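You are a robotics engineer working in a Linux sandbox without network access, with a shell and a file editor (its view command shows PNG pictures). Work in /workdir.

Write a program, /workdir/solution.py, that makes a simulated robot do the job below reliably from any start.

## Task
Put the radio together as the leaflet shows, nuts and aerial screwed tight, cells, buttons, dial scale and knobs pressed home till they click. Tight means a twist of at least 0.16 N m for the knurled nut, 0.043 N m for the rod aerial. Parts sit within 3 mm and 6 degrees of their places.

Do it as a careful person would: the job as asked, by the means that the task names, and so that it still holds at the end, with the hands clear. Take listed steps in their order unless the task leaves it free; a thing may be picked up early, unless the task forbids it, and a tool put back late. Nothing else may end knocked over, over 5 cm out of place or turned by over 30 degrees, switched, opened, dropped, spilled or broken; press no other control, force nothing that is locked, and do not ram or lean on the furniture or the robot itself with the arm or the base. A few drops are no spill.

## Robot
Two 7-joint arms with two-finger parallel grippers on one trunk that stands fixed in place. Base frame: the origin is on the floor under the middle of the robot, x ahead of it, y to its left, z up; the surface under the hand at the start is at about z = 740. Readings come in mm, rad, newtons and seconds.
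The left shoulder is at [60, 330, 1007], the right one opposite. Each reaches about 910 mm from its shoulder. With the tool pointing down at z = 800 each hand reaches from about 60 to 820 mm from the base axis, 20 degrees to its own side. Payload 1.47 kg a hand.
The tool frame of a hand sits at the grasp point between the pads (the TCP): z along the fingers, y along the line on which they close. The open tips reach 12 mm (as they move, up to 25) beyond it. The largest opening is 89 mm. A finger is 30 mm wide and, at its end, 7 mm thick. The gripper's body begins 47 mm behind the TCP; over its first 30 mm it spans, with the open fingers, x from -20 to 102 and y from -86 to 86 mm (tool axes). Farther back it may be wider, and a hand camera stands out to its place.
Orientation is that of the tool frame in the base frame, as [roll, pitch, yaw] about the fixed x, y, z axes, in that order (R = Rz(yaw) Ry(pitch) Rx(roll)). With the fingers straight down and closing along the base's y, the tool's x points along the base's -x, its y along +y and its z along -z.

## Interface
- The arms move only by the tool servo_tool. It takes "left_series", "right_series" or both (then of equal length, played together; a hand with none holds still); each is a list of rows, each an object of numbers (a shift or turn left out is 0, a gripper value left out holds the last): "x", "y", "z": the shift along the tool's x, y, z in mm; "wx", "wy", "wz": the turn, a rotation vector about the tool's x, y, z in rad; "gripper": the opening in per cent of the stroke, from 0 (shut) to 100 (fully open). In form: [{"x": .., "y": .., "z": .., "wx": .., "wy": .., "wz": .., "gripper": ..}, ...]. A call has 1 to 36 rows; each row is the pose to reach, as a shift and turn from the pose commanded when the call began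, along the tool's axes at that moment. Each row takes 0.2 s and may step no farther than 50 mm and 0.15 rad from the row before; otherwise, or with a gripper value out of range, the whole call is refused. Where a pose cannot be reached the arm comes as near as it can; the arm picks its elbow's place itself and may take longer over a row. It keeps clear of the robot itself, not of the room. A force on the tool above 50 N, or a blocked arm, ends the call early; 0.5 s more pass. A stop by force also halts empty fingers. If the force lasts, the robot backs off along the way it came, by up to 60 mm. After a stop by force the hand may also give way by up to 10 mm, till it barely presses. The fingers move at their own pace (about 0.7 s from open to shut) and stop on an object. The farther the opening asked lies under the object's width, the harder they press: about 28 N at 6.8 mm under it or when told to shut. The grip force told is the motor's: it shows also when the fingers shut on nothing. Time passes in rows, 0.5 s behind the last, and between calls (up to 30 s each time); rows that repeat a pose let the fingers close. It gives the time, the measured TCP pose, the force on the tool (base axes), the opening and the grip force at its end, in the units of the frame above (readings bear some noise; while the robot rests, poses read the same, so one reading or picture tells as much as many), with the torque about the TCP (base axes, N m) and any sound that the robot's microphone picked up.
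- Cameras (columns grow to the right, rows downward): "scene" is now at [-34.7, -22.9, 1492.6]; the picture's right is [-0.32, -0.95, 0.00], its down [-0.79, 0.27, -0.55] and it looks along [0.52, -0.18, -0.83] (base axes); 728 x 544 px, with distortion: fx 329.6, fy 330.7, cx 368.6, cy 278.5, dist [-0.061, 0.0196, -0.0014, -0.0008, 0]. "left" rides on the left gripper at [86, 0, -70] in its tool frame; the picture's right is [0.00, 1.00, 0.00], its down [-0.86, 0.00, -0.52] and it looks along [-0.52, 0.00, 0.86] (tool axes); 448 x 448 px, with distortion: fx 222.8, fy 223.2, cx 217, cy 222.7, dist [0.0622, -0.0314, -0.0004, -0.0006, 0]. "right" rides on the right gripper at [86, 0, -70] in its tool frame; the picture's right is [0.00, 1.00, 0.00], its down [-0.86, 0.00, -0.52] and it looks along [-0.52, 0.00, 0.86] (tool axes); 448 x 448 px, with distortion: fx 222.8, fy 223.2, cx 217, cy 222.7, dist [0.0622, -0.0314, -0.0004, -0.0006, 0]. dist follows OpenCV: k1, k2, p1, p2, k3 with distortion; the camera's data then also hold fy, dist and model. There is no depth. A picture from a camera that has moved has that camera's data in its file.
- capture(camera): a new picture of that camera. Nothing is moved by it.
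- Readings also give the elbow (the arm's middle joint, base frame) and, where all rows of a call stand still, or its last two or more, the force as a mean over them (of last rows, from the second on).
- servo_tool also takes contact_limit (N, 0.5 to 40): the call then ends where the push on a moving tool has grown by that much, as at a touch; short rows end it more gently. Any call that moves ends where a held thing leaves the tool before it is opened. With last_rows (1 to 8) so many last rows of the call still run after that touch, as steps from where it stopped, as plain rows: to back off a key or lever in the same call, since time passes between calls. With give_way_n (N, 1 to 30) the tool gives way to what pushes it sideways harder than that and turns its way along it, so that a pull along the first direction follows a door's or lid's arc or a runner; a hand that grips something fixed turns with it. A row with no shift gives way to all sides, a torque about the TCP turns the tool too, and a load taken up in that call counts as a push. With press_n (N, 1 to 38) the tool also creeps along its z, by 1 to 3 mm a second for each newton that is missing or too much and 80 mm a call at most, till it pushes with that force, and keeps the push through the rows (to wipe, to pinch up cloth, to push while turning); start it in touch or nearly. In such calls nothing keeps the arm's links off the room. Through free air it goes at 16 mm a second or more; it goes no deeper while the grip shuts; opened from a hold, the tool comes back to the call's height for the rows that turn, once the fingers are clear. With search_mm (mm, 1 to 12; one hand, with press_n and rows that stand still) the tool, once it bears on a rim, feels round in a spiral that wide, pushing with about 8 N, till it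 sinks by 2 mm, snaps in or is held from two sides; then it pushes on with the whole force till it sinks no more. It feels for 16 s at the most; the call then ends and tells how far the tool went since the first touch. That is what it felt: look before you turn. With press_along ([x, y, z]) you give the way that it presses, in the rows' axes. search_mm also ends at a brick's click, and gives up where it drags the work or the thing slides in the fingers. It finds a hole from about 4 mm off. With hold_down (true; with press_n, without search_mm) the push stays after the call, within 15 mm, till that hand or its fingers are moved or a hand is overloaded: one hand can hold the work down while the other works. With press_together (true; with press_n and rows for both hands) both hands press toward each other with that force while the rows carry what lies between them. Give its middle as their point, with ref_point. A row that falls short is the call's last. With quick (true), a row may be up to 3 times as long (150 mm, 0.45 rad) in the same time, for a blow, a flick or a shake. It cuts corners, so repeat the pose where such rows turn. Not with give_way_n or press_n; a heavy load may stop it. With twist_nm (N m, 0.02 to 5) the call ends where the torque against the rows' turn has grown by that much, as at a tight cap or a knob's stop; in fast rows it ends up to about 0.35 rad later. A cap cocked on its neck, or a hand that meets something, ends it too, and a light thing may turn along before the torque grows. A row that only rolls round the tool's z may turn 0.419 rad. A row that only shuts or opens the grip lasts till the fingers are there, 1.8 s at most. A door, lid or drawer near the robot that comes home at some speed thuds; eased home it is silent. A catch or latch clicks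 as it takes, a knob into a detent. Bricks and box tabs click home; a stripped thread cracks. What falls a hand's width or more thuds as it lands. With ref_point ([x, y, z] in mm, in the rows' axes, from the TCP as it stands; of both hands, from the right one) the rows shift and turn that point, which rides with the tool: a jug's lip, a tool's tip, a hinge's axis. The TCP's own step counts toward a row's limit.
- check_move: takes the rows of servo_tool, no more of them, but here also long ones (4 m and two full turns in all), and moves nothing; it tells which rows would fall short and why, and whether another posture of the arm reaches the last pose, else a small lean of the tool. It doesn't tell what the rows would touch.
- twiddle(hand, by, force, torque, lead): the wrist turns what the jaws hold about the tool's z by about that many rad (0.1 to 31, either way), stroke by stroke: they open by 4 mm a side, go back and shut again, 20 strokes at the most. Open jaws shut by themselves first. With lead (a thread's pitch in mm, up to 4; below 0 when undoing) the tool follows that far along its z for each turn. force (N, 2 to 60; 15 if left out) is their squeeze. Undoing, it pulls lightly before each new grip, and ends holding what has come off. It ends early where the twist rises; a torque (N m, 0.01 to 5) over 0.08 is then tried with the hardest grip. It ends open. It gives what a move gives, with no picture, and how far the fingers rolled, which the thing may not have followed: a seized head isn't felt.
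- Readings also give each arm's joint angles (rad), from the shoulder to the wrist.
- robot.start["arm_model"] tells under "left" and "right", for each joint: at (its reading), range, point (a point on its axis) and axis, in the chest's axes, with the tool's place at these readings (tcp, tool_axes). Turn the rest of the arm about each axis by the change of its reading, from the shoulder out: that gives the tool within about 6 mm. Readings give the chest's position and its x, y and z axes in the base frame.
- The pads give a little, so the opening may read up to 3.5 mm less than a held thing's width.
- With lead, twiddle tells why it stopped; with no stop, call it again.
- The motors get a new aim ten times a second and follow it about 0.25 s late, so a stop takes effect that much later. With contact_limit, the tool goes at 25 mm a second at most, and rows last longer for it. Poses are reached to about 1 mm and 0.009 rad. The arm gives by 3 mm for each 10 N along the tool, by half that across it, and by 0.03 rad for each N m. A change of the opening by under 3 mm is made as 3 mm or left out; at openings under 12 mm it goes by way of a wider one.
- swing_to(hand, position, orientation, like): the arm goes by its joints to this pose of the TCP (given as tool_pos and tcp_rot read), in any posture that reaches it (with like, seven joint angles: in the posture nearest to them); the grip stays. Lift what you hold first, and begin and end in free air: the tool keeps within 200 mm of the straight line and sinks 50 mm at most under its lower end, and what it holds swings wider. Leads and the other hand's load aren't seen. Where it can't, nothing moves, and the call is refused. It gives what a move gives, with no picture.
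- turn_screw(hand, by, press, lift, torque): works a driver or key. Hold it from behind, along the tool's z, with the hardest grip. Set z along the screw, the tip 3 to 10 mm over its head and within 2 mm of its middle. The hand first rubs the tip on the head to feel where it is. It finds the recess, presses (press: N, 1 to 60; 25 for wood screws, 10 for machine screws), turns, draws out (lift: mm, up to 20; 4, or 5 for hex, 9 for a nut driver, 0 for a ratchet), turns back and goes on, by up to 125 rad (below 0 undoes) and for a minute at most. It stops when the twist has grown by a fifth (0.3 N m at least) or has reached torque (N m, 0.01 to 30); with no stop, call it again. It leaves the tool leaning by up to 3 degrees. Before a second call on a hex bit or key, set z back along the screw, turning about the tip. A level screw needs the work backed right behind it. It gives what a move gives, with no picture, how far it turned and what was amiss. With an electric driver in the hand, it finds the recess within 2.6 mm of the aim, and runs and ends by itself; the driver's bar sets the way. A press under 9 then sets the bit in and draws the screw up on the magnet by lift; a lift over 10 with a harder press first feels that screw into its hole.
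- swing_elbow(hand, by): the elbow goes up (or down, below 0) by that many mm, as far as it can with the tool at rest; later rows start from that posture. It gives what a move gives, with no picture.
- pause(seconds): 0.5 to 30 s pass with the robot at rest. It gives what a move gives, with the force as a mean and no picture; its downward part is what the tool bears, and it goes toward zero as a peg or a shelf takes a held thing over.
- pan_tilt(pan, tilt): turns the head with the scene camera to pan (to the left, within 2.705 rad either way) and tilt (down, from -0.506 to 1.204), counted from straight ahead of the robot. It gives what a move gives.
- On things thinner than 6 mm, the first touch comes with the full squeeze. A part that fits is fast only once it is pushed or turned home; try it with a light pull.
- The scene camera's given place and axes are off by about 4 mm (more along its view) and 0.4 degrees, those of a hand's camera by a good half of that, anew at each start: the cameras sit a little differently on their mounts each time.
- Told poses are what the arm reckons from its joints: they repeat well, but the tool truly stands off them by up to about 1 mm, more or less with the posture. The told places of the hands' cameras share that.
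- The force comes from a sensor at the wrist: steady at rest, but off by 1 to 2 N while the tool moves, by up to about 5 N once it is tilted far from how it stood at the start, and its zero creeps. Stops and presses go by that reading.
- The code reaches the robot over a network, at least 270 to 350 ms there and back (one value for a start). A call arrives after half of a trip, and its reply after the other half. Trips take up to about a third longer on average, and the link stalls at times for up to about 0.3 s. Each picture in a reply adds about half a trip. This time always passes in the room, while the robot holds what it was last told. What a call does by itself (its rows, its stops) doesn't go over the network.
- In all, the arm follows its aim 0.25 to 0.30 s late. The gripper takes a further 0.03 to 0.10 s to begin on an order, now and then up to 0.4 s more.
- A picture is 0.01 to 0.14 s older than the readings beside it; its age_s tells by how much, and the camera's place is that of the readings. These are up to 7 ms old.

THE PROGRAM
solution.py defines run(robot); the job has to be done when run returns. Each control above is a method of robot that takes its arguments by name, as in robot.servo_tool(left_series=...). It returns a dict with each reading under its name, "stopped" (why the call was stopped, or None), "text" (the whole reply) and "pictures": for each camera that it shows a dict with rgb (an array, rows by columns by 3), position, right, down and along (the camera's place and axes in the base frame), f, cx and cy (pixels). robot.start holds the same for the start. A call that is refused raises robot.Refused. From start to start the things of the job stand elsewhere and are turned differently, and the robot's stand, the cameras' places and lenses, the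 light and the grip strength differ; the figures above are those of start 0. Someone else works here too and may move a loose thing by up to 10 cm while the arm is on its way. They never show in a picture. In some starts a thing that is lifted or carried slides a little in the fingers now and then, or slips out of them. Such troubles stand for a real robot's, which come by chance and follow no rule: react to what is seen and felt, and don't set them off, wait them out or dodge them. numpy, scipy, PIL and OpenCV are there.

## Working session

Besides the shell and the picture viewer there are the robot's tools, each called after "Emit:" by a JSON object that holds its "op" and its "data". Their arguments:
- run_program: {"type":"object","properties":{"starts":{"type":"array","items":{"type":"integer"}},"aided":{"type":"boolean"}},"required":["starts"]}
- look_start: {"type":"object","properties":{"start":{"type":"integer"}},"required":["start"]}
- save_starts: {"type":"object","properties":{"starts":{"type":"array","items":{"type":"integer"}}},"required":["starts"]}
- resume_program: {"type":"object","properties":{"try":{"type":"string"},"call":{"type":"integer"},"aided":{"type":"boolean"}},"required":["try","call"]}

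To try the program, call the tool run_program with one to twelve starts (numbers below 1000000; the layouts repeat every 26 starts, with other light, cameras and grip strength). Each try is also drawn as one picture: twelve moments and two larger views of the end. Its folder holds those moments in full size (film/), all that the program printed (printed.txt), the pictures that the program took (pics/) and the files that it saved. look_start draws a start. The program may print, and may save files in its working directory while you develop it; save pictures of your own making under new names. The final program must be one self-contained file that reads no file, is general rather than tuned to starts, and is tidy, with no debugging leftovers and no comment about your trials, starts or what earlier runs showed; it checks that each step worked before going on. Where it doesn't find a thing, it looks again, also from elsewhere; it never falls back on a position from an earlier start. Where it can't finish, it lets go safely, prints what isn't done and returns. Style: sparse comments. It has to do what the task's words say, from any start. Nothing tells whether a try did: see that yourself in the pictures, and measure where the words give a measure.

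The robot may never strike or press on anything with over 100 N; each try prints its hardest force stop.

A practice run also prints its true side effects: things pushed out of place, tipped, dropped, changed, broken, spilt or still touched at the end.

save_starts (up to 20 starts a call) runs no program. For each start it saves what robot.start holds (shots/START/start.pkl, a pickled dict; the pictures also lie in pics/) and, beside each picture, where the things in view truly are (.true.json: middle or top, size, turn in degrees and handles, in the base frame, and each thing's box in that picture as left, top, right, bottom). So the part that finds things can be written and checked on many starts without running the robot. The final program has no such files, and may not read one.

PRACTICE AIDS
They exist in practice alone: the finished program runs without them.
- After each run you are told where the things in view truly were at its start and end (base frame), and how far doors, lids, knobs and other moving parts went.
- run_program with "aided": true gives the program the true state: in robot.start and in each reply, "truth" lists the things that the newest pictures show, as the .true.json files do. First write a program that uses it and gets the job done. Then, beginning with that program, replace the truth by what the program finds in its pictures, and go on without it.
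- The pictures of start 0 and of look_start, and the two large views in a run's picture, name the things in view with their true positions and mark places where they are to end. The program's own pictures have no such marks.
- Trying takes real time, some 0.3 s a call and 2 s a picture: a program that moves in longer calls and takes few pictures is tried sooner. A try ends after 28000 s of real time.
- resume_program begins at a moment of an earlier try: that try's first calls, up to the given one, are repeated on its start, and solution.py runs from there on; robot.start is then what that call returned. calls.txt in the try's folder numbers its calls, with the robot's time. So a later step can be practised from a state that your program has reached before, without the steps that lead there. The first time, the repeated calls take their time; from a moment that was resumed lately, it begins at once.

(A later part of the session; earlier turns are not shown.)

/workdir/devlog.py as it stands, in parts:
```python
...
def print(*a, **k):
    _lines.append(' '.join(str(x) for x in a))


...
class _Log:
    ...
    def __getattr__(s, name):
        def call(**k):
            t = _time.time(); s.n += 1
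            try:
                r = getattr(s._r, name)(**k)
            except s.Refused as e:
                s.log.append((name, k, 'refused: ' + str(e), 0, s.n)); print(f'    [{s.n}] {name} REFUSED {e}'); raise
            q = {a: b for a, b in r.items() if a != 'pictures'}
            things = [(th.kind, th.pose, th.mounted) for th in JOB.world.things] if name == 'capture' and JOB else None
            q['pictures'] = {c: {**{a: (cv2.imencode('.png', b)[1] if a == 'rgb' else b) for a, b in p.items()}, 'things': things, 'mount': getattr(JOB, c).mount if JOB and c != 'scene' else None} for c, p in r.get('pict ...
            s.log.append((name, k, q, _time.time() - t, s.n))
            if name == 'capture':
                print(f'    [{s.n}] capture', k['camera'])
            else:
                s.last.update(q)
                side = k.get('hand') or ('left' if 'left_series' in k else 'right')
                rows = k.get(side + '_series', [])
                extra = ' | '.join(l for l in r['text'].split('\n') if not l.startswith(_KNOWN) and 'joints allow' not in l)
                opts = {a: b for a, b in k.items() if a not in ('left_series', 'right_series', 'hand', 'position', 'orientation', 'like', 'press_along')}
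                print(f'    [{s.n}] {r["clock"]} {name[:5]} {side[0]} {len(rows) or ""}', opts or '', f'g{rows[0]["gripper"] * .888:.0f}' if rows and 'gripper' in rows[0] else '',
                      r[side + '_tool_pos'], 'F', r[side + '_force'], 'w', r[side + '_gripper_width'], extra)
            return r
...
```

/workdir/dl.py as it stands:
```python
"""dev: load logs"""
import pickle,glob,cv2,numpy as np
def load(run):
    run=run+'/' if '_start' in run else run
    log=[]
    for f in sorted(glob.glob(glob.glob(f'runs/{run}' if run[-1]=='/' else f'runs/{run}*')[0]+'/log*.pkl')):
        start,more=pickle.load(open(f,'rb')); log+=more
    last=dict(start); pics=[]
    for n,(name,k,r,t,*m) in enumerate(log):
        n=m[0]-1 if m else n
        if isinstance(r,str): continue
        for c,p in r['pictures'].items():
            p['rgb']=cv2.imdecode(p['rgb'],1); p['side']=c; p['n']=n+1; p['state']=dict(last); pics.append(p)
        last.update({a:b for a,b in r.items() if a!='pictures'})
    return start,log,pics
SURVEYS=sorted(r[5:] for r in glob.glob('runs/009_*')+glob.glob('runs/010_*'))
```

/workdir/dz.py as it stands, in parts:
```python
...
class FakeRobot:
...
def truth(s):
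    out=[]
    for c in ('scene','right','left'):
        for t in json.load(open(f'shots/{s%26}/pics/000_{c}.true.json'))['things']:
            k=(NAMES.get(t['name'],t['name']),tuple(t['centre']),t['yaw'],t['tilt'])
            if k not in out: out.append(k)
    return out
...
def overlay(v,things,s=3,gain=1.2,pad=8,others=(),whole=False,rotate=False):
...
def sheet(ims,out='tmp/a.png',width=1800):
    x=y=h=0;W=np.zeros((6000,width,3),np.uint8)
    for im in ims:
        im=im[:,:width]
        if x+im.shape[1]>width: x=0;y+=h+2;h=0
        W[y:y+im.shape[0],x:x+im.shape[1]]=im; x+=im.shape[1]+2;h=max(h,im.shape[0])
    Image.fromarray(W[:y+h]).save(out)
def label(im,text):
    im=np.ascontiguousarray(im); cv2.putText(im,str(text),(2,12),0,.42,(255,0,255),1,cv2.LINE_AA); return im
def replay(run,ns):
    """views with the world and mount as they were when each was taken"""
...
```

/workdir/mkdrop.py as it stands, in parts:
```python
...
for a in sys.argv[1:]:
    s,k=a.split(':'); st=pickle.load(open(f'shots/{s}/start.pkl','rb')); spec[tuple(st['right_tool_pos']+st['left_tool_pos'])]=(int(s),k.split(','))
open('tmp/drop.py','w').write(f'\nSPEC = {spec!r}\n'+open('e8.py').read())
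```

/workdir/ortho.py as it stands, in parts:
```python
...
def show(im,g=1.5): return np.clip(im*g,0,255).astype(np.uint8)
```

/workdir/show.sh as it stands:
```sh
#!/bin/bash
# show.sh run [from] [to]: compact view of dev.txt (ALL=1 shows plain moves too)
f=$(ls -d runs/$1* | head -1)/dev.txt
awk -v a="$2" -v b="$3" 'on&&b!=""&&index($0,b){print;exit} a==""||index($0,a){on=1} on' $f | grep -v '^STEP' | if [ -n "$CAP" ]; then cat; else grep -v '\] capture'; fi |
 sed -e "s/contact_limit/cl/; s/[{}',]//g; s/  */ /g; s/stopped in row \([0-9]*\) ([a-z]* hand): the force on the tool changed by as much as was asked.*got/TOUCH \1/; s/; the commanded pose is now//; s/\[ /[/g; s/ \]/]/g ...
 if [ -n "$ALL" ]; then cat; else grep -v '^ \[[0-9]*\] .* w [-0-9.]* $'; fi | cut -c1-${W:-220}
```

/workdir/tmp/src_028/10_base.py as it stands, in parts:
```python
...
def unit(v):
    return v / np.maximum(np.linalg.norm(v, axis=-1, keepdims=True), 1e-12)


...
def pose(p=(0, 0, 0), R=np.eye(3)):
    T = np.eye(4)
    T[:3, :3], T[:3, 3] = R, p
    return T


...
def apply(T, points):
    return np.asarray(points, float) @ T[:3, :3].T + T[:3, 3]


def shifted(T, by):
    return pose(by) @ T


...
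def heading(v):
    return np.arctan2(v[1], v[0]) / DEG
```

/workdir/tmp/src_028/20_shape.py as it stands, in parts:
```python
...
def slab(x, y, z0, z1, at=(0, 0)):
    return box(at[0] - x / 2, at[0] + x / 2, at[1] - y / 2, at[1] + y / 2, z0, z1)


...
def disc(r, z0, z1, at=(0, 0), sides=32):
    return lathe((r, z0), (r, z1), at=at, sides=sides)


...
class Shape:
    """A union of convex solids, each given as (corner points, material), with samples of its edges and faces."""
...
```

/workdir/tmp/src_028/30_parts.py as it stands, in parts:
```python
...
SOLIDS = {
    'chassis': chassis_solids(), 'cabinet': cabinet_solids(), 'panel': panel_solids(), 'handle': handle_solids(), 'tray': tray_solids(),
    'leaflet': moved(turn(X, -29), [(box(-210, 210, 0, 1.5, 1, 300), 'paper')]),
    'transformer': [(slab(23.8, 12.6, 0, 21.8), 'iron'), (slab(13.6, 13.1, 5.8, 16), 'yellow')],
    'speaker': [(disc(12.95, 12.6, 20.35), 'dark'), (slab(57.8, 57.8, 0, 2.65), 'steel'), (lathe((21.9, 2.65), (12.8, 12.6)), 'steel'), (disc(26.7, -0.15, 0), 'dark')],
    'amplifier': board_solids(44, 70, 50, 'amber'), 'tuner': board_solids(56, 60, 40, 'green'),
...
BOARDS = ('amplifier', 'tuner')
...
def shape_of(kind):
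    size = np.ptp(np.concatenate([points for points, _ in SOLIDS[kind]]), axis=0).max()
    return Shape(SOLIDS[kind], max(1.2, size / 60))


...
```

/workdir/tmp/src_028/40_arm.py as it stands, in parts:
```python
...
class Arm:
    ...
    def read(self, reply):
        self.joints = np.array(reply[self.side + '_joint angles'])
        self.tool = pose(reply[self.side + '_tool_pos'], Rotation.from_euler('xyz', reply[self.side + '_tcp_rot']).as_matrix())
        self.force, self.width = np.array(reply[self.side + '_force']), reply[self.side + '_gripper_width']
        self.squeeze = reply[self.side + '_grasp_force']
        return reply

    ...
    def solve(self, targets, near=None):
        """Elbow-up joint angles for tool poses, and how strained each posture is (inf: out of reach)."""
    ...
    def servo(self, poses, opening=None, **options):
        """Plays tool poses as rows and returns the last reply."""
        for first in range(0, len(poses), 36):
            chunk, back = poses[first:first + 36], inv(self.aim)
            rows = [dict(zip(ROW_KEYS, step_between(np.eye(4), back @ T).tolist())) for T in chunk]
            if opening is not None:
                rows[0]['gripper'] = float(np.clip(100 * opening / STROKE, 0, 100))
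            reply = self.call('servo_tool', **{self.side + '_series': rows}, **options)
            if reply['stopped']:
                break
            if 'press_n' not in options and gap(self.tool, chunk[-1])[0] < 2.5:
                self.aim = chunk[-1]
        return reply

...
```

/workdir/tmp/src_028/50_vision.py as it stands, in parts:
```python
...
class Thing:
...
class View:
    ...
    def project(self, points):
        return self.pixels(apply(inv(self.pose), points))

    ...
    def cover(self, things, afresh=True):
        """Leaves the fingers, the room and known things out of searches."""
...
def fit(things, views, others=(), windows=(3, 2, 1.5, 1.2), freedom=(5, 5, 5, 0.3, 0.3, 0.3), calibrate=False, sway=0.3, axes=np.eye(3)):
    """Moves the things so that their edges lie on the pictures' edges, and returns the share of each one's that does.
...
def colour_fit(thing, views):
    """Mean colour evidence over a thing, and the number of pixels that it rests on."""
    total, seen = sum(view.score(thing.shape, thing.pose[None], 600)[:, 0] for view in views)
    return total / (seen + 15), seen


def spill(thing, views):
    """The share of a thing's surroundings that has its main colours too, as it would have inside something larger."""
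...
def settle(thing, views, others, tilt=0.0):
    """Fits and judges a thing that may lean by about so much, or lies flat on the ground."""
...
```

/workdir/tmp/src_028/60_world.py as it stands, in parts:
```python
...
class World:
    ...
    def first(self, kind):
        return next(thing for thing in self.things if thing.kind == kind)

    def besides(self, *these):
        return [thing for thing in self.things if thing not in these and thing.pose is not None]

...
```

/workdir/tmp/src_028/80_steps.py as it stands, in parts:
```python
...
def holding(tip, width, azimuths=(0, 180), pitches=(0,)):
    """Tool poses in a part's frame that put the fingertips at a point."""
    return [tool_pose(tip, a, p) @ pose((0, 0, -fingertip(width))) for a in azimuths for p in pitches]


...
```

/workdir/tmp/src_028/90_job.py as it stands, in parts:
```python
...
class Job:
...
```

```bash
cd /workdir && sed -i "s#sed -e \"s/contact_limit/cl/;#sed -e \"s/hardest press of base, trunk or arm so far: [0-9]* N//; s/stops so far: [0-9]*//; s/ | *\$/ /; s/contact_limit/cl/;#" show.sh; ALL=1 CAP=1 W=130 ./show.sh 028_start17 '[268]' 'meet' | tr '\n' ';' | sed 's/\] capture [a-z]*;//g' | tr ';' '\n' | grep -v swing; python3 - <<'E'
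from dz import *
start,log,pics=dl.load('028_start17')
ns=[p['n'] for p in pics if 270<p['n']<305]; print(ns)
for l in log:
    if 270<l[4]<310 and l[0]=='servo_tool' and l[1].get('left_series',[{}])[0].get('gripper')==0: print(l[4],l[2]['left_tcp_rot'],l[2]['left_tool_pos'])
ims=[]
for n in ns[:7]:
    w,arms,vs=replay('028_start17',(n,)); ims.append(label(overlay(vs[0],[w.first('tuner')],400,pad=40),n))
for n in (1246,1257,1259):
    w,arms,vs=replay('028_start23',(n,)); t=w.first('tray'); t.shape=Shape([(p,'wood') for p,_ in SOLIDS['tray']]+[(slab(40,14,8,16,(14,-36)),'wood'),(disc(3,8,20,(122,88)),'wood')],3); ims.append(label(overlay(vs[0],[t],1.3,whole=True),n))
sheet(ims)
E
```

```text
 [268] 505.5 servo r 3 cl: 2.5 [330.2 -32.9 770.8] F [-0.3 0.2 0.0] w 56.1 TOUCH 2
 [269] 507.0 servo r 2 g72 [330.3 -32.9 770.8] F [-0.1 0.3 -0.2] w 71.9 
 [270] 508.5 servo r 3 [329.3 -33.4 836.7] F [0.2 0.3 -0.8] w 71.9 
 [271] 509.9 servo r 1 [329.2 -33.7 870.2] F [0.1 0.1 -0.6] w 71.9 
 [275] 518.9 servo l 2 [330.9 43.5 833.6] F [0.3 -0.2 -0.4] w 74.1 
 [276 [277] 521.6 servo l 3 [329.9 -29.9 808.5] F [0.6 0.3 0.2] w 74.1 
 [278 locate tuner True 0.77 [330.76 -29.83 753.13] moved [0.76 0.17 8.23] tilt 90.0 
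 [279] 523.5 servo l 1 g74 [331.1 -35.7 797.8] F [0.6 0.5 -0.3] w 74.1 
 [280] 525.6 servo l 6 cl: 5 [330.7 -35.7 769.6] F [0.6 -0.2 0.0] w 74.1 
 [281] 527.9 servo l 2 g0 [332.1 -36.9 773.5] F [0.5 0.6 8.1] w 0.0 
 [282] 529.9 servo l 1 g74 [331.9 -36.6 773.8] F [0.6 0.0 0.0] w 73.5 
 [283] 531.0 servo l 1 [329.6 -34.6 793.1] F [0.3 0.1 -0.2] w 73.5 
tuner: the fingers found 0.0 mm not the tuner
 [284] 533.1 servo l 2 [329.4 -34.6 869.0] F [0.4 0.3 0.2] w 73.5 
 [289 locate tuner True 0.68 [317.97 -32.85 751.47] moved [-12.79 -3.01 1.47] tilt 90.0 
 [293] 551.6 servo l 1 [314.7 41.2 839.5] F [0.3 0.3 0.0] w 73.5 
 [294 [295] 554.5 servo l 3 [318.0 -32.9 815.6] F [0.4 0.4 0.2] w 73.5 
 [296 locate tuner True 0.78 [318.56 -31.21 753.14] moved [0.59 1.64 1.68] tilt 90.0 
 [297] 556.3 servo l 1 g74 [319.1 -36.5 797.7] F [0.4 0.2 0.4] w 73.5 
 [298] 558.4 servo l 6 cl: 5 [319.0 -37.0 769.5] F [0.4 0.1 0.1] w 73.5 
 [299] 560.3 servo l 2 g0 [319.8 -38.5 773.7] F [0.6 0.5 7.8] w 0.0 
 [300] 562.4 servo l 1 g74 [319.7 -38.3 774.0] F [0.5 0.3 -0.1] w 73.5 
 [301] 563.5 servo l 1 [318.2 -35.7 792.5] F [0.3 -0.3 0.2] w 73.5 
tuner: the fingers found 0.0 mm not the tuner
 [302] 564.9 servo l 2 [317.9 -35.6 869.9] F [0.5 0.1 -0.2] w 73.5 
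 [307 locate tuner True 0.7 [302.04 -35.37 751.71] moved [-16.52 -4.16 1.71] tilt 90.0 
 [311] 585.0 servo l 1 [298.0 39.5 840.9] F [0.3 0.5 0.0] w 74.1 
 [312 [313] 587.0 servo l 3 [302.4 -36.6 815.0] F [0.7 0.0 0.3] w 74.1 
 [314 locate tuner True 0.78 [302.46 -34.12 752.82] moved [0.42 1.25 1.11] tilt 90.0 
 [315] 588.9 servo l 1 g74 [303.2 -40.0 796.7] F [0.7 0.3 0.0] w 74.1 
 [316] 591.0 servo l 6 cl: 5 [303.2 -39.6 768.1] F [0.6 0.3 0.2] w 73.5 
 [317] 592.7 servo l 2 g0 [303.2 -39.8 769.3] F [0.5 0.1 0.2] w 56.1 
 [318] 594.3 servo l 3 [302.7 -39.8 809.0] F [0.5 -0.1 -0.3] w 56.1 
 meet 0.8620429496929679 [464.84 -31.43 963.29] [-0.75 -0.43 -0.5] [0.43 0.25 -0.87] [0.43 0.25 -0.87 -0.5 0.87 0.]
[276, 278, 289, 294, 296]
281 [-3.14, -0.004, -1.572] [332.1, -36.9, 773.5]
299 [-3.137, -0.003, -1.546] [319.8, -38.5, 773.7]
```

View /workdir/tmp/a.png

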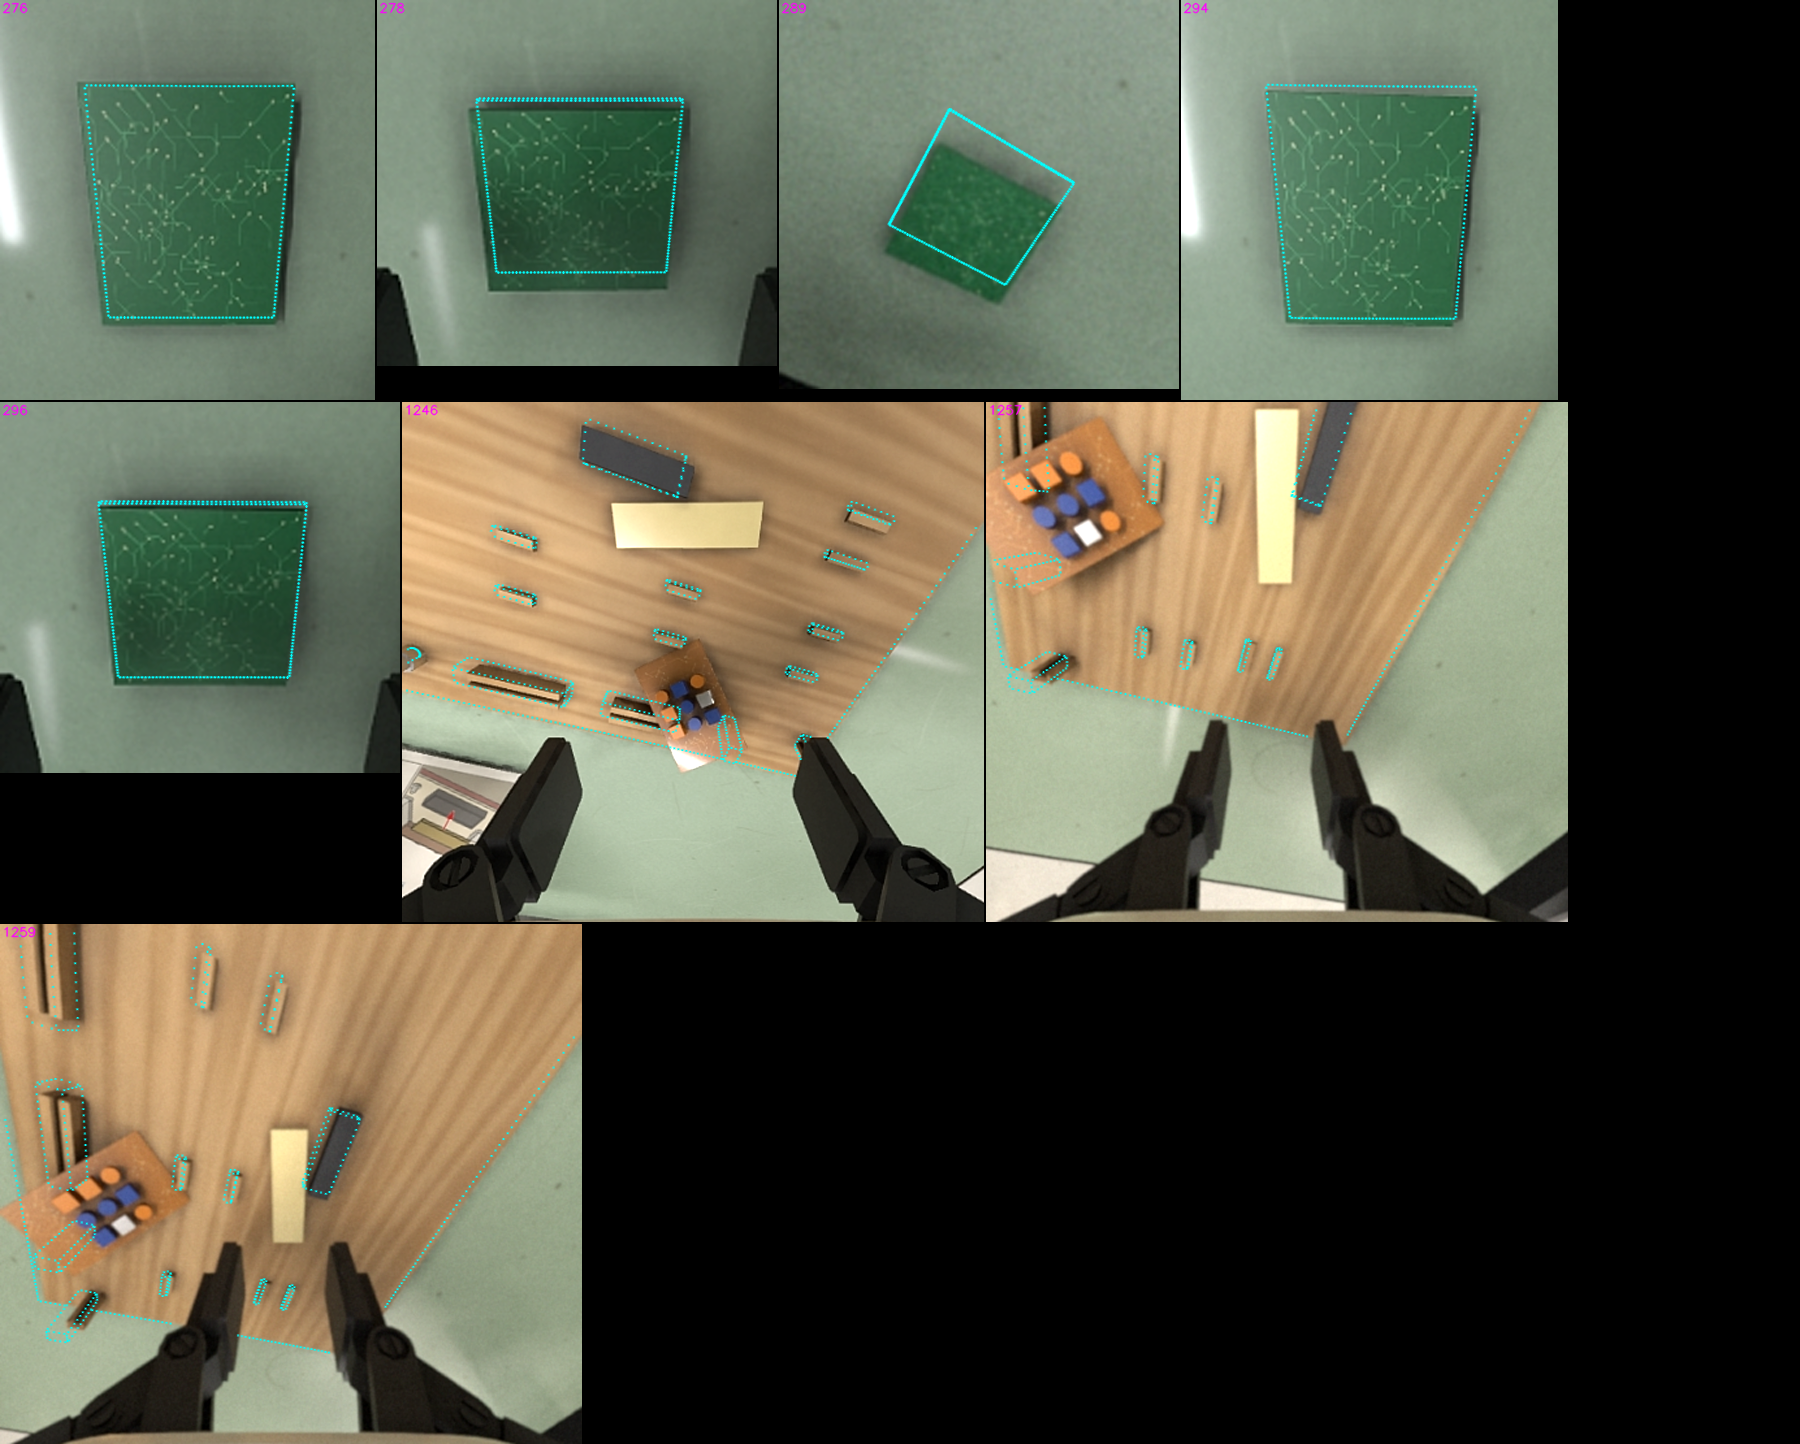

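```bash
cd /workdir && cat > q.py <<'E'
from dz import *
ims=[]
for run in ('028_start16','028_start22','028_start24'):
    rec=pickle.load(open(f'runs/{run}/records.pkl','rb'))
    for how,i,ns,ths in rec:
        if how in('locate','inspect') and ths[i][0] in BOARDS:
            w,arms,vs=replay(run,ns); T=ths[i][1]
            for v in vs:
                e=unit(apply(inv(T),v.pose[:3,3])-(0,0,30))
                if e[1]<-.3:
                    g=np.mgrid[75:-5:-.2,-32:32:.2]; P=np.stack([g[1],0*g[0]-float(sys.argv[1]),g[0]],-1)
                    im=cv2.remap(v.rgb,v.project(apply(T,P)).astype(np.float32),None,cv2.INTER_CUBIC); im=np.clip(im*1.7,0,255).astype(np.uint8)
                    for z in range(0,71,10): im[(75-z)*5,::4]=255
                    for x in range(-30,31,10): im[::4,(x+32)*5]=255
                    ims.append((ths[i][0],label(im,f'{run[-2:]} {v.n} {e}')))
sheet([im for _,im in sorted(ims,key=lambda a:a[0])],width=1940)
E
python3 q.py 8.5
```

```text
(no output)
```

View /workdir/tmp/a.png

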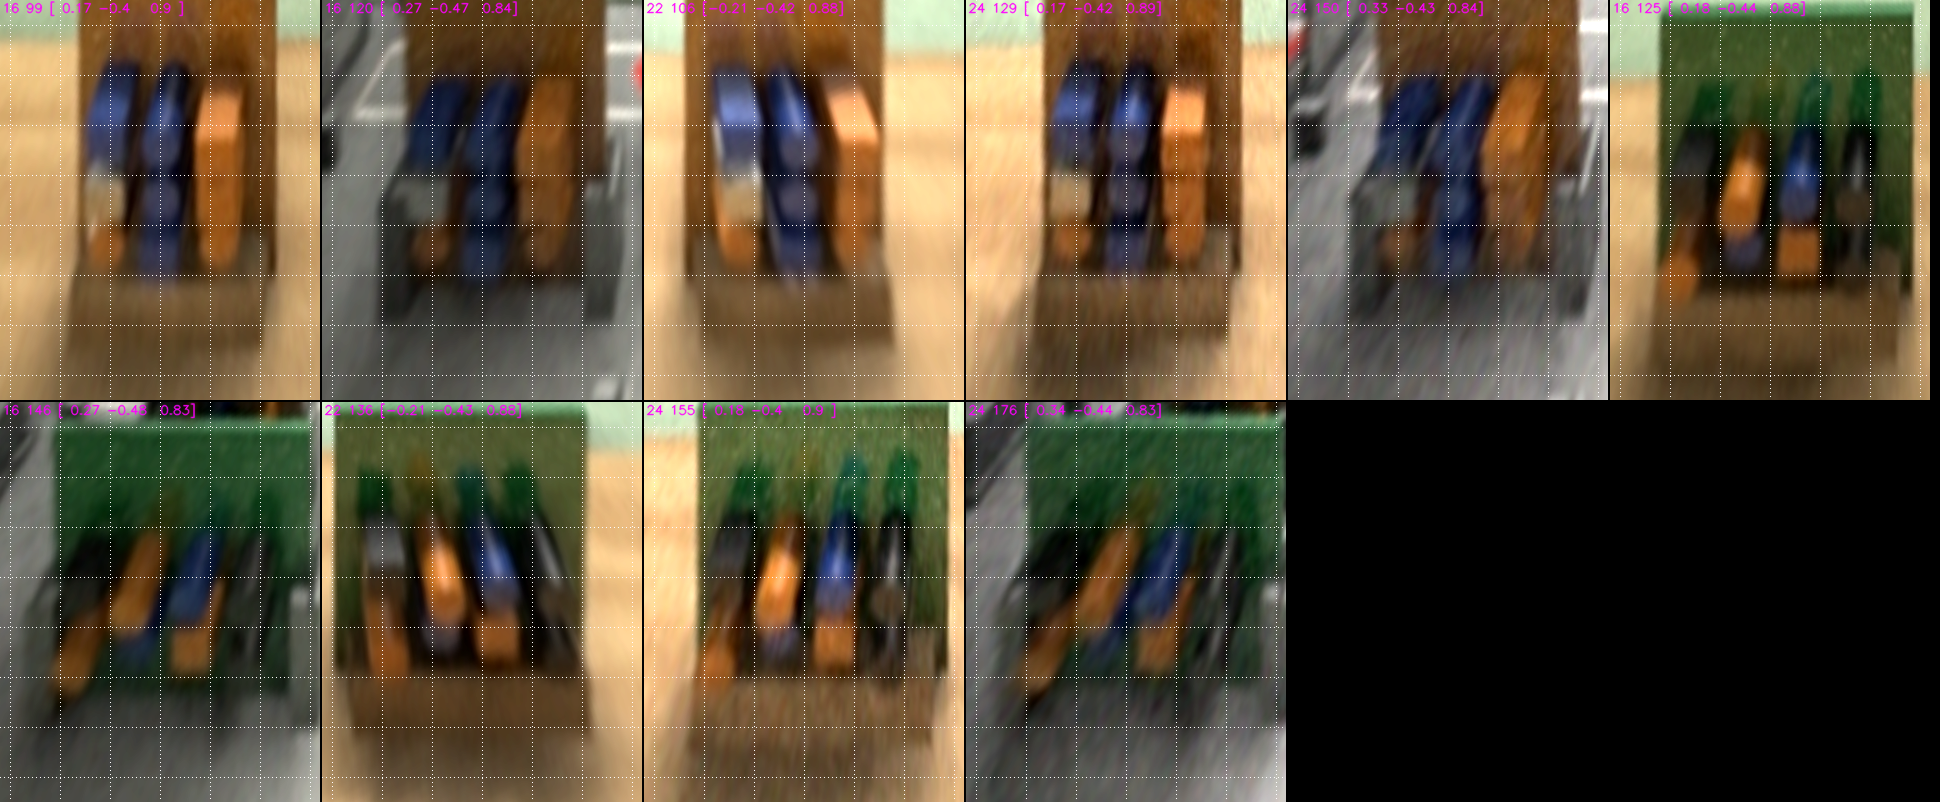

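```bash
cd /workdir && cat > sq.sh <<'E'
#!/bin/bash
# sq.sh run from to : log with capture numbers folded in, lost locates shortened
CAP=1 W=${W:-125} ./show.sh "$@" | tr '\n' '~' | sed 's/\] capture [a-z]*~//g; s/ locate [a-z ]* False~/ X/g' | tr '~' '\n' | sed 's/\(\.[0-9]\)[0-9]\([] ]\)/\1\2/2g'
E
chmod +x sq.sh; ./sq.sh 028_start13 '=== 3' '=== 4' | head -12; ./sq.sh 028_start13 '=== 11' '=== 13' | head -32;  ./sq.sh 028_start13 '=== 18' '=== 19' | head -20; ./sq.sh 028_start21 '=== 14' '=== 16' | grep -v 'load\|radio\|entry\|down\|press'| head -20
```

```text
=== 3 tuner at call 592
 [597 [599 [601 locate tuner True 0.65 [704.9 -138.2 777.9] moved [2.0 0.0 -0.0] tilt 3.2 
 DROP tuner
tuner: test drop
 [613 locate tuner True 0.72 [699.4 -90.7 757.0] moved [-41.0 19.3 7.0] tilt 108.1 
 fetch tuner
 fetch blue button
 [621 [625 locate blue button True 0.5 [723.14 -83.5 755.8] moved [-3.0 2.5 1.5] tilt 22.6 
 [633 [635 locate blue button True 0.56 [725.5 -82.7 754.3] moved [2.3 0.7 -1.5] tilt 0.0 
 [637] 1102.0 servo r 6 cl: 5 [729.6 -83.2 790.8] F [-0.2 -0.1 0.6] w 33.9 TOUCH 6
 [638] 1103.4 servo r 3 cl: 5 [729.4 -83.3 790.8] F [-0.2 -0.5 1.5] w 33.9 TOUCH 3
tuner: the fingers met something over the blue button
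=== 11 nut at call 1008
 [1013 [1015 locate nut True 0.83 [519.6 -481.0 746.5] moved [0.1 0.2 0.] tilt 0.0 
 DROP nut
nut: test drop
 [1025 locate nut True 0.49 [484.2 -447.4 747.1] moved [-42.5 17.3 -2.8] tilt 176.2 
 fetch nut
 [1029 [1031 locate nut True 0.69 [484.8 -448.1 746.5] moved [0.6 -0.6 -0.6] tilt 180.0 
 [1040] 1811.6 servo r 8 cl: 2.5 [405.8 -140.7 769.4] F [-0.1 -0.7 0.5] w 21.9 TOUCH 8
 fetch nut
 [1048 [1050 locate nut True 0.74 [398.2 -151.3 750.8] moved [8.2 -1.3 0.] tilt 90.0 
 [1068 [1070 locate nut True 0.85 [419.8 -177.1 746.5] moved [-0.1 2.8 0.] tilt 0.0 
 [1078 load kept 0.56 [-0.1 -0.0 -0.1 -0.0 0.0 0.]
 radio 0.69 [0.1 0.1 0.0 0.1]
 [1081 load kept 0.60 [-0.0 0.0 -0.0 -0.0 0.0 0.]
 radio 0.7 [0.05 0.1 -0.1 0.8]
 at entry 0 0 [-0.09 0.2 -0.2 2.6 -0.7 -2.0]
 down 0.3 [0.46 0.0 0.3 2.6 -0.7 -2.0] [-1.8 -0.8 2.6]
=== 12 nut at call 1085
 fetch nut
 [1090 [1094 locate nut True 0.65 [685.0 -148.4 754.5] moved [0.2 0.2 0.] tilt 0.0 
 [1103 [1105 locate nut True 0.8 [684.51 -148.9 754.5] moved [-0.5 -0.4 0.] tilt 0.0 
 [1113 [1115 X X [1118 X [1122 locate nut True 0.42 [685.7 -148.0 754.5] moved [1.2 0.8 -3.4] tilt 0.0 
 [1127 [1131 X locate nut True 0.7 [685.6 -148.17 754.5] moved [-0.1 -0.1 0.] tilt 0.0 
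nut: the nut does not stay in sight
 [1135 locate nut True 0.4 [686.05 -148.2 754.5] moved [0.4 -0.0 -3.4] tilt 0.0 
 fetch nut
 [1143 [1145 X X [1152 locate nut True 0.44 [685.9 -148.1 754.5] moved [-0.1 0.0 -3.4] tilt 0.0 
 [1159 [1161 X X [1168 locate nut True 0.37 [685.8 -148.2 754.5] moved [-0.0 -0.0 -3.4] tilt 0.0 
 [1175 [1177 X X [1184 locate nut True 0.4 [685.94 -148.0 754.5] moved [0.0 0.1 -3.4] tilt 0.0 
 [1192 [1194 X X [1201 locate nut True 0.44 [685.9 -148.1 754.5] moved [0.0 -0.0 -3.4] tilt 0.0 
nut: the nut does not stay in sight
 [1203 locate nut True 0.4 [685.93 -148.1 754.5] moved [-0.0 -0. -3.4] tilt 0.0 
=== 18 tuning knob at call 1909
 [1914 [1916 locate tuning knob True 0.6 [603.98 -491.0 748.] moved [-0.0 0.1 0.] tilt 0.0 
 DROP tuning knob
tuning knob: test drop
 [1928 X [1930 locate tuning knob True 0.54 [540.5 -500.9 748.] moved [-64.1 -29.3 -2.] tilt 180.0 
 fetch tuning knob
 [1934 [1936 locate tuning knob True 0.81 [541.0 -501.1 748.] moved [0.5 -0.1 0.] tilt 180.0 
 [1945] 3329.0 servo r 8 cl: 2.5 [405.3 -141.2 771.2] F [0.3 -0.7 -0.6] w 27.6 TOUCH 8
 fetch tuning knob
 [1953 [1955 X X [1960 locate tuning knob True 0.46 [392.7 -139.2 753.6] moved [2.7 10.7 3.6] tilt 90.0 
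 [1964 [1966 X X [1971 locate tuning knob True 0.49 [392.9 -139.3 753.6] moved [0.2 -0.1 3.6] tilt 90.0 
 [1975 [1977 X X [1982 locate tuning knob True 0.47 [392.8 -139.5 753.6] moved [-0.1 -0.1 3.6] tilt 90.0 
 [1986 [1988 X X [1993 locate tuning knob True 0.52 [392.8 -139.4 753.6] moved [0.0 0.0 3.6] tilt 90.0 
tuning knob: the tuning knob does not stay in sight
 [1995 locate tuning knob True 0.51 [392.8 -139.3 753.6] moved [-0.0 0.1 3.6] tilt 90.0 
 fetch tuning knob
 [1999 [2001 X X [2006 locate tuning knob True 0.53 [392.9 -139.3 753.6] moved [0.0 -0.0 3.6] tilt 90.0 
 [2010 [2012 X X [2017 locate tuning knob True 0.49 [392.9 -139.4 753.6] moved [0.0 -0.1 3.6] tilt 90.0 
 [2021 [2023 X X [2028 locate tuning knob True 0.52 [392.6 -139.4 753.6] moved [-0.2 0.0 3.6] tilt 90.0 
 [2032 [2034 X X [2039 locate tuning knob True 0.47 [392.9 -139.4 753.6] moved [0.2 0.0 3.6] tilt 90.0 
=== 14 yellow button at call 980
 [985 [987 locate yellow button True 0.85 [364.2 -187.2 746.3] moved [-0.0 -2.8 0.] tilt 0.0 
 DROP yellow button
yellow button: test drop
 [997 X [999 locate yellow button True 0.53 [230.4 -248.1 747.8] moved [-136.2 -74.2 -2.1] tilt 90.0 
 fetch yellow button
 [1003 [1005 locate yellow button True 0.64 [229.8 -248.2 747.8] moved [-0.5 -0.1 0.] tilt 90.0 
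 [1010] 1794.9 servo r 4 [151.4 -284.1 856.9] F [0.5 0.2 0.4] w 15.5 right hand out of reach approached as far as the arm can
 [1014] 1804.7 servo r 8 cl: 2.5 [374.6 -111.3 768.9] F [0.8 -0.5 0.6] w 15.5 TOUCH 8
 [1021 [1023 locate yellow button True 0.83 [362.8 -116.9 746.3] moved [2.8 3.0 0.] tilt 0.0 
 [1042] 1845.8 servo r 6 cl: 4 [523.2 -289.9 876.8] F [0.6 -0.4 1.3] w 0.0 TOUCH 6
 [1043] 1847.1 servo r 1 cl: 4 [522.8 -289.7 876.8] F [0.5 -0.6 1.5] w 0.0 TOUCH 1
=== 15 blue button at call 1046
 fetch blue button
 [1053 [1055 locate blue button True 0.71 [769.4 30.3 746.3] moved [-1.9 0.8 0.] tilt 0.0 
 DROP blue button
blue button: test drop
 [1067 X [1070 X [1074 X [1076 [1080 [1082 [1084 [1086 [1088 [1090 [1092 [1094 [1096 [1099 [1101 fetch blue button
blue button: no hand can get at the blue button
 [1104 locate blue button True 0.48 [927.6 134.9 747.8] moved [-1.8 -2.7 -2.1] tilt 90.0 
```

```bash
cd /workdir && cat > q.py <<'E'
from dz import *
ims=[]
for kind,ns in (('tuning knob',(1964,1966)),('nut',(1103,1105)),('nut',(1113,1115)),('nut',(1143,1145)),('blue button',(633,635))):
    w,arms,vs=replay('028_start13',ns); t=min([t for t in w.besides() if t.kind==kind],key=lambda t:np.linalg.norm(t.middle-vs[-1].tool[:3,3]))
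    for v in vs: v.cover(w.besides(t))
    settle(t,vs,w.besides(t)); print(ns,t.quality,fit([t],vs,w.besides(t)),colour_fit(t,vs),spill(t,vs))
    for v in vs:
        im=overlay(v,[t],1,whole=True); im[cv2.Canny(v.taken[:400]*255,1,1)>0]=(255,0,0); ims.append(label(im,v.n))
sheet(ims)
E
python3 q.py
```

```text
(1964, 1966) 0.11070472915294198 [0.28] (np.float32(-0.019577397), np.float32(3884.306)) 0.08959537572254335
(1103, 1105) 0.7993310862285256 [0.83] (np.float32(1.3788238), np.float32(1173.12)) 0.0
(1113, 1115) 0.19219205053583252 [0.87] (np.float32(-0.49305087), np.float32(1036.9238)) 0.0
(1143, 1145) 0.2327179925636801 [0.85] (np.float32(-0.35281226), np.float32(1115.9136)) 0.0
(633, 635) 0.41368254030743074 [0.55] (np.float32(1.8275871), np.float32(169.90929)) 0.0
```

View /workdir/tmp/a.png

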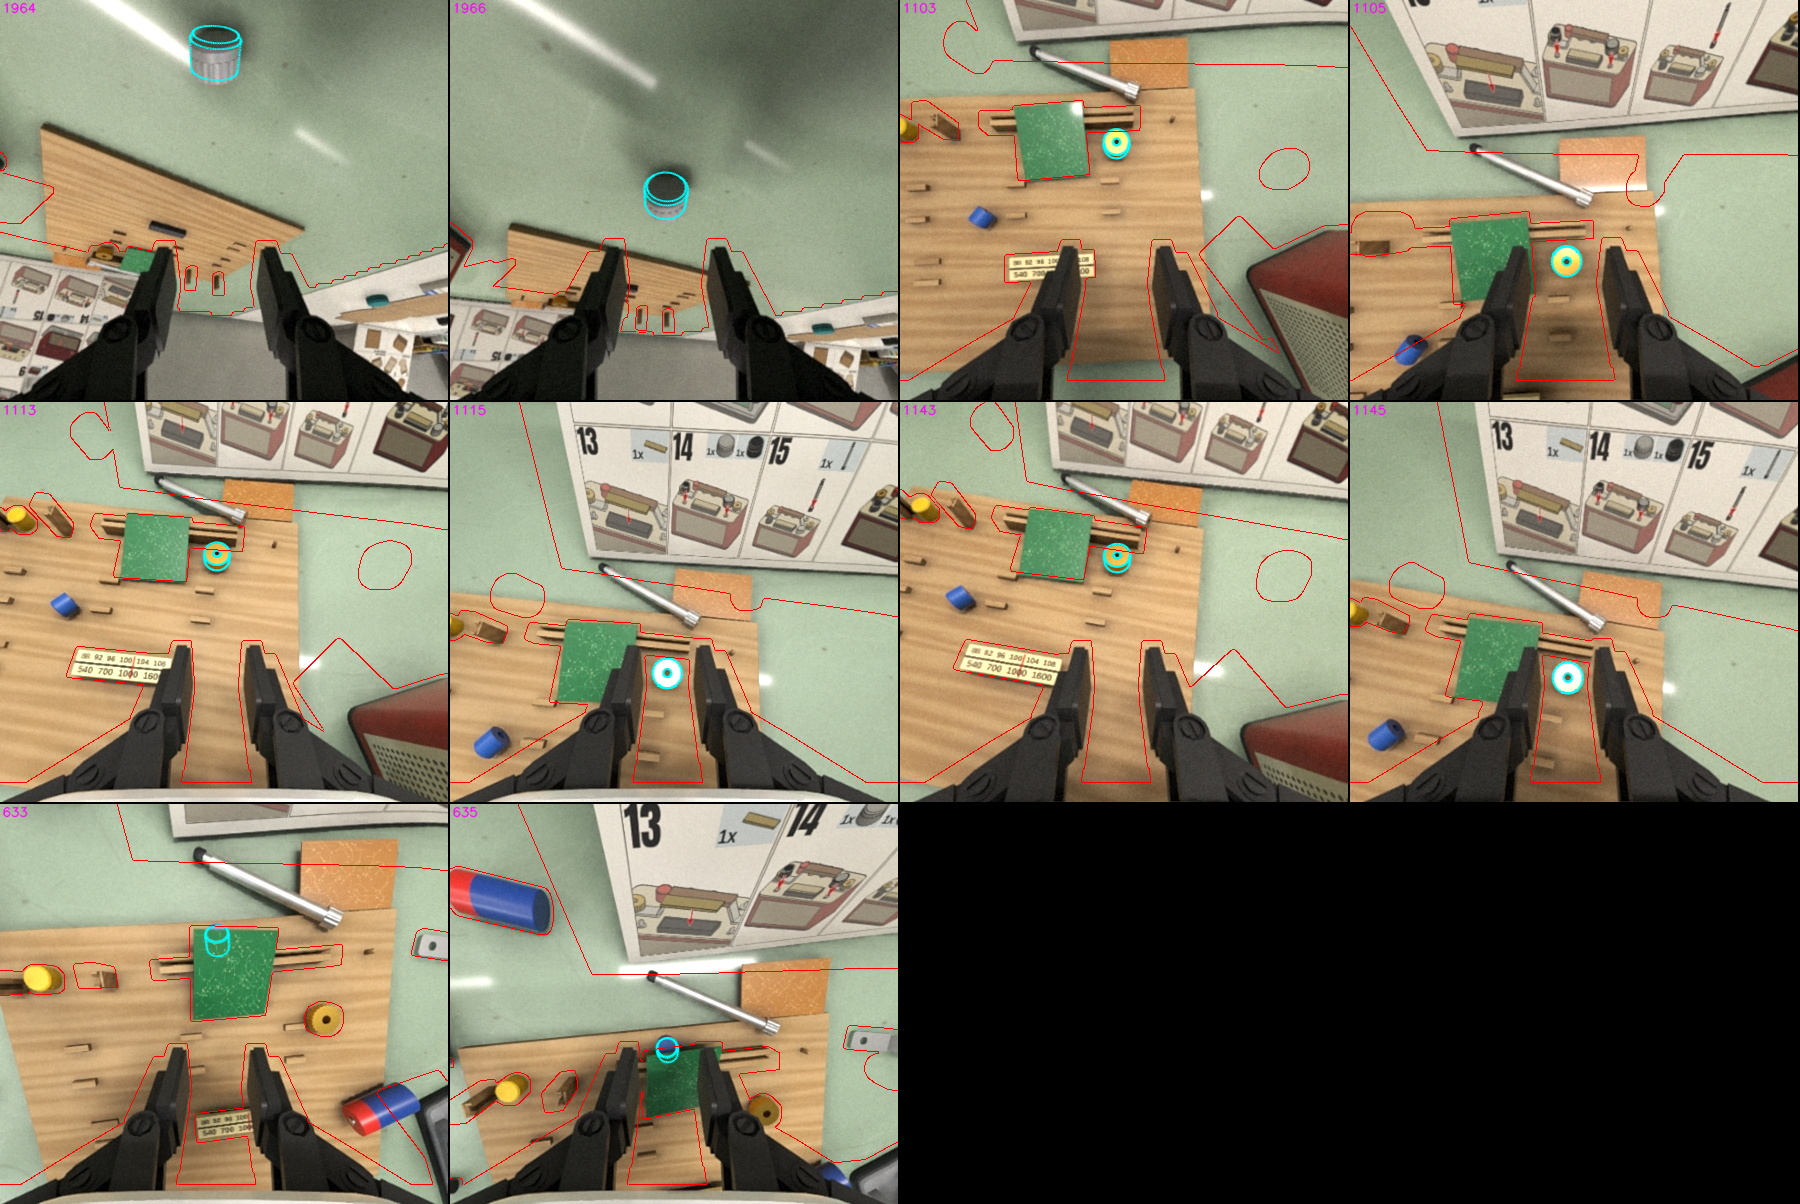

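```bash
cd /workdir && cat >> dz.py <<'E'
def restore(run,key):
    start,states=pickle.load(open(f'runs/{run}/states.pkl','rb')); s=states[key]; job=Job(FakeRobot(start)); things=job.world.things; job.world.table=s['table']
    for th,(_,T,m,q) in zip(things,s['things']): th.pose,th.mounted,th.quality=T,m,q
    if job.world.first('cabinet').mounted: job.world.first('chassis').shape=shape_of('case')
    for st,k in zip(job.steps,s['steps']): st.thing=things[k]
    for h in job.hands: h.__dict__.update(s['hands'][h.side]); h.held=None if h.held is None else things[h.held]; h.read(s['last'])
    return job
E
cat > q.py <<'E'
from dz import *
job=restore('028_start24','6r1'); h=job.right; base=job.world.first('chassis'); print(h.joints,h.limits)
for dz_ in (0,20,40,60,90):
    Ts=[shifted(base.pose@T,Z*dz_) for T in holding((47.7,25,36),0,(0,90,180,270))]
    q,s=h.solve(Ts); print(s,q[:,6]); q,s=h.solve(Ts,h.joints); print(s,q[:,6])
print(q,h.solve(Ts)[0])
import re
for f in sorted(glob.glob('runs/02[678]*/states.pkl')):
    run=f.split('/')[1]; s=int(run.split('start')[1]); st=pickle.load(open(f,'rb'))[1]
    if '0' not in st: continue
    T=st['0']['things'][1][1]; t=Thing('leaflet',T); tr=[k for k in truth(s) if 'leaflet' in k[0]]
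    print(s,(T[:3,3]-np.r_[st['0']['table'],740]).round(),round(heading(T[:3,0]),1),[((t.middle-k[1]).round(),k[2]) for k in tr],end=';')
E
python3 q.py
```

```text
[ 0.14  0.06  0.01  2.2  -0.28  0.98 -2.65] [[-3.05 -2.02 -3.05 -0.05 -3.05 -1.66 -3.05]
 [ 3.05  2.06  3.05  3.16  3.05  3.11  3.05]]
[0.04 0.06 0.52 0.07] [ 0.21 -1.36 -2.77  1.78]
[0.04 0.06 0.52  inf] [ 0.21 -1.36 -2.77 -3.62]
[0.04 0.06 0.72 0.07] [ 0.21 -1.36 -2.78  1.78]
[0.04 0.06 0.72  inf] [ 0.21 -1.36 -2.78 -3.61]
[0.04 0.05 1.04 0.07] [ 0.21 -1.36 -2.79  1.78]
[0.04 0.05 1.04  inf] [ 0.21 -1.36 -2.79 -3.6 ]
[0.03 0.05 1.57 0.06] [ 0.21 -1.36 -2.79  1.78]
[0.03 0.05 1.57  inf] [ 0.21 -1.36 -2.79 -3.57]
[0.03 0.05  inf 0.06] [ 0.21 -1.36 -2.93  1.78]
[0.03 0.05  inf  inf] [ 0.21 -1.36 -2.93 -3.58]
[[ 0.04  0.   -0.    2.27 -0.    0.87  0.21]
 [ 0.04  0.   -0.    2.27 -0.    0.87 -1.36]
 [-0.03  0.    0.07  2.27 -0.    0.87 -2.93]
 [-1.    2.01  2.2   2.14 -1.66  2.32 -3.58]] [[ 0.04  0.    0.    2.27 -0.    0.87  0.21]
 [ 0.04  0.    0.    2.27 -0.    0.87 -1.36]
 [-0.03  0.    0.07  2.27 -0.    0.87 -2.93]
 [ 0.04  0.    0.    2.27 -0.    0.87  1.78]]Traceback (most recent call last):
  File "/workdir/q.py", line 12, in <module>
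    print(s,(T[:3,3]-np.r_[st['0']['table'],740]).round(),round(heading(T[:3,0]),1),[((t.middle-k[1]).round(),k[2]) for k in tr],end=';')
                           ~~~~~~~^^^^^^^^^
KeyError: 'table'
```

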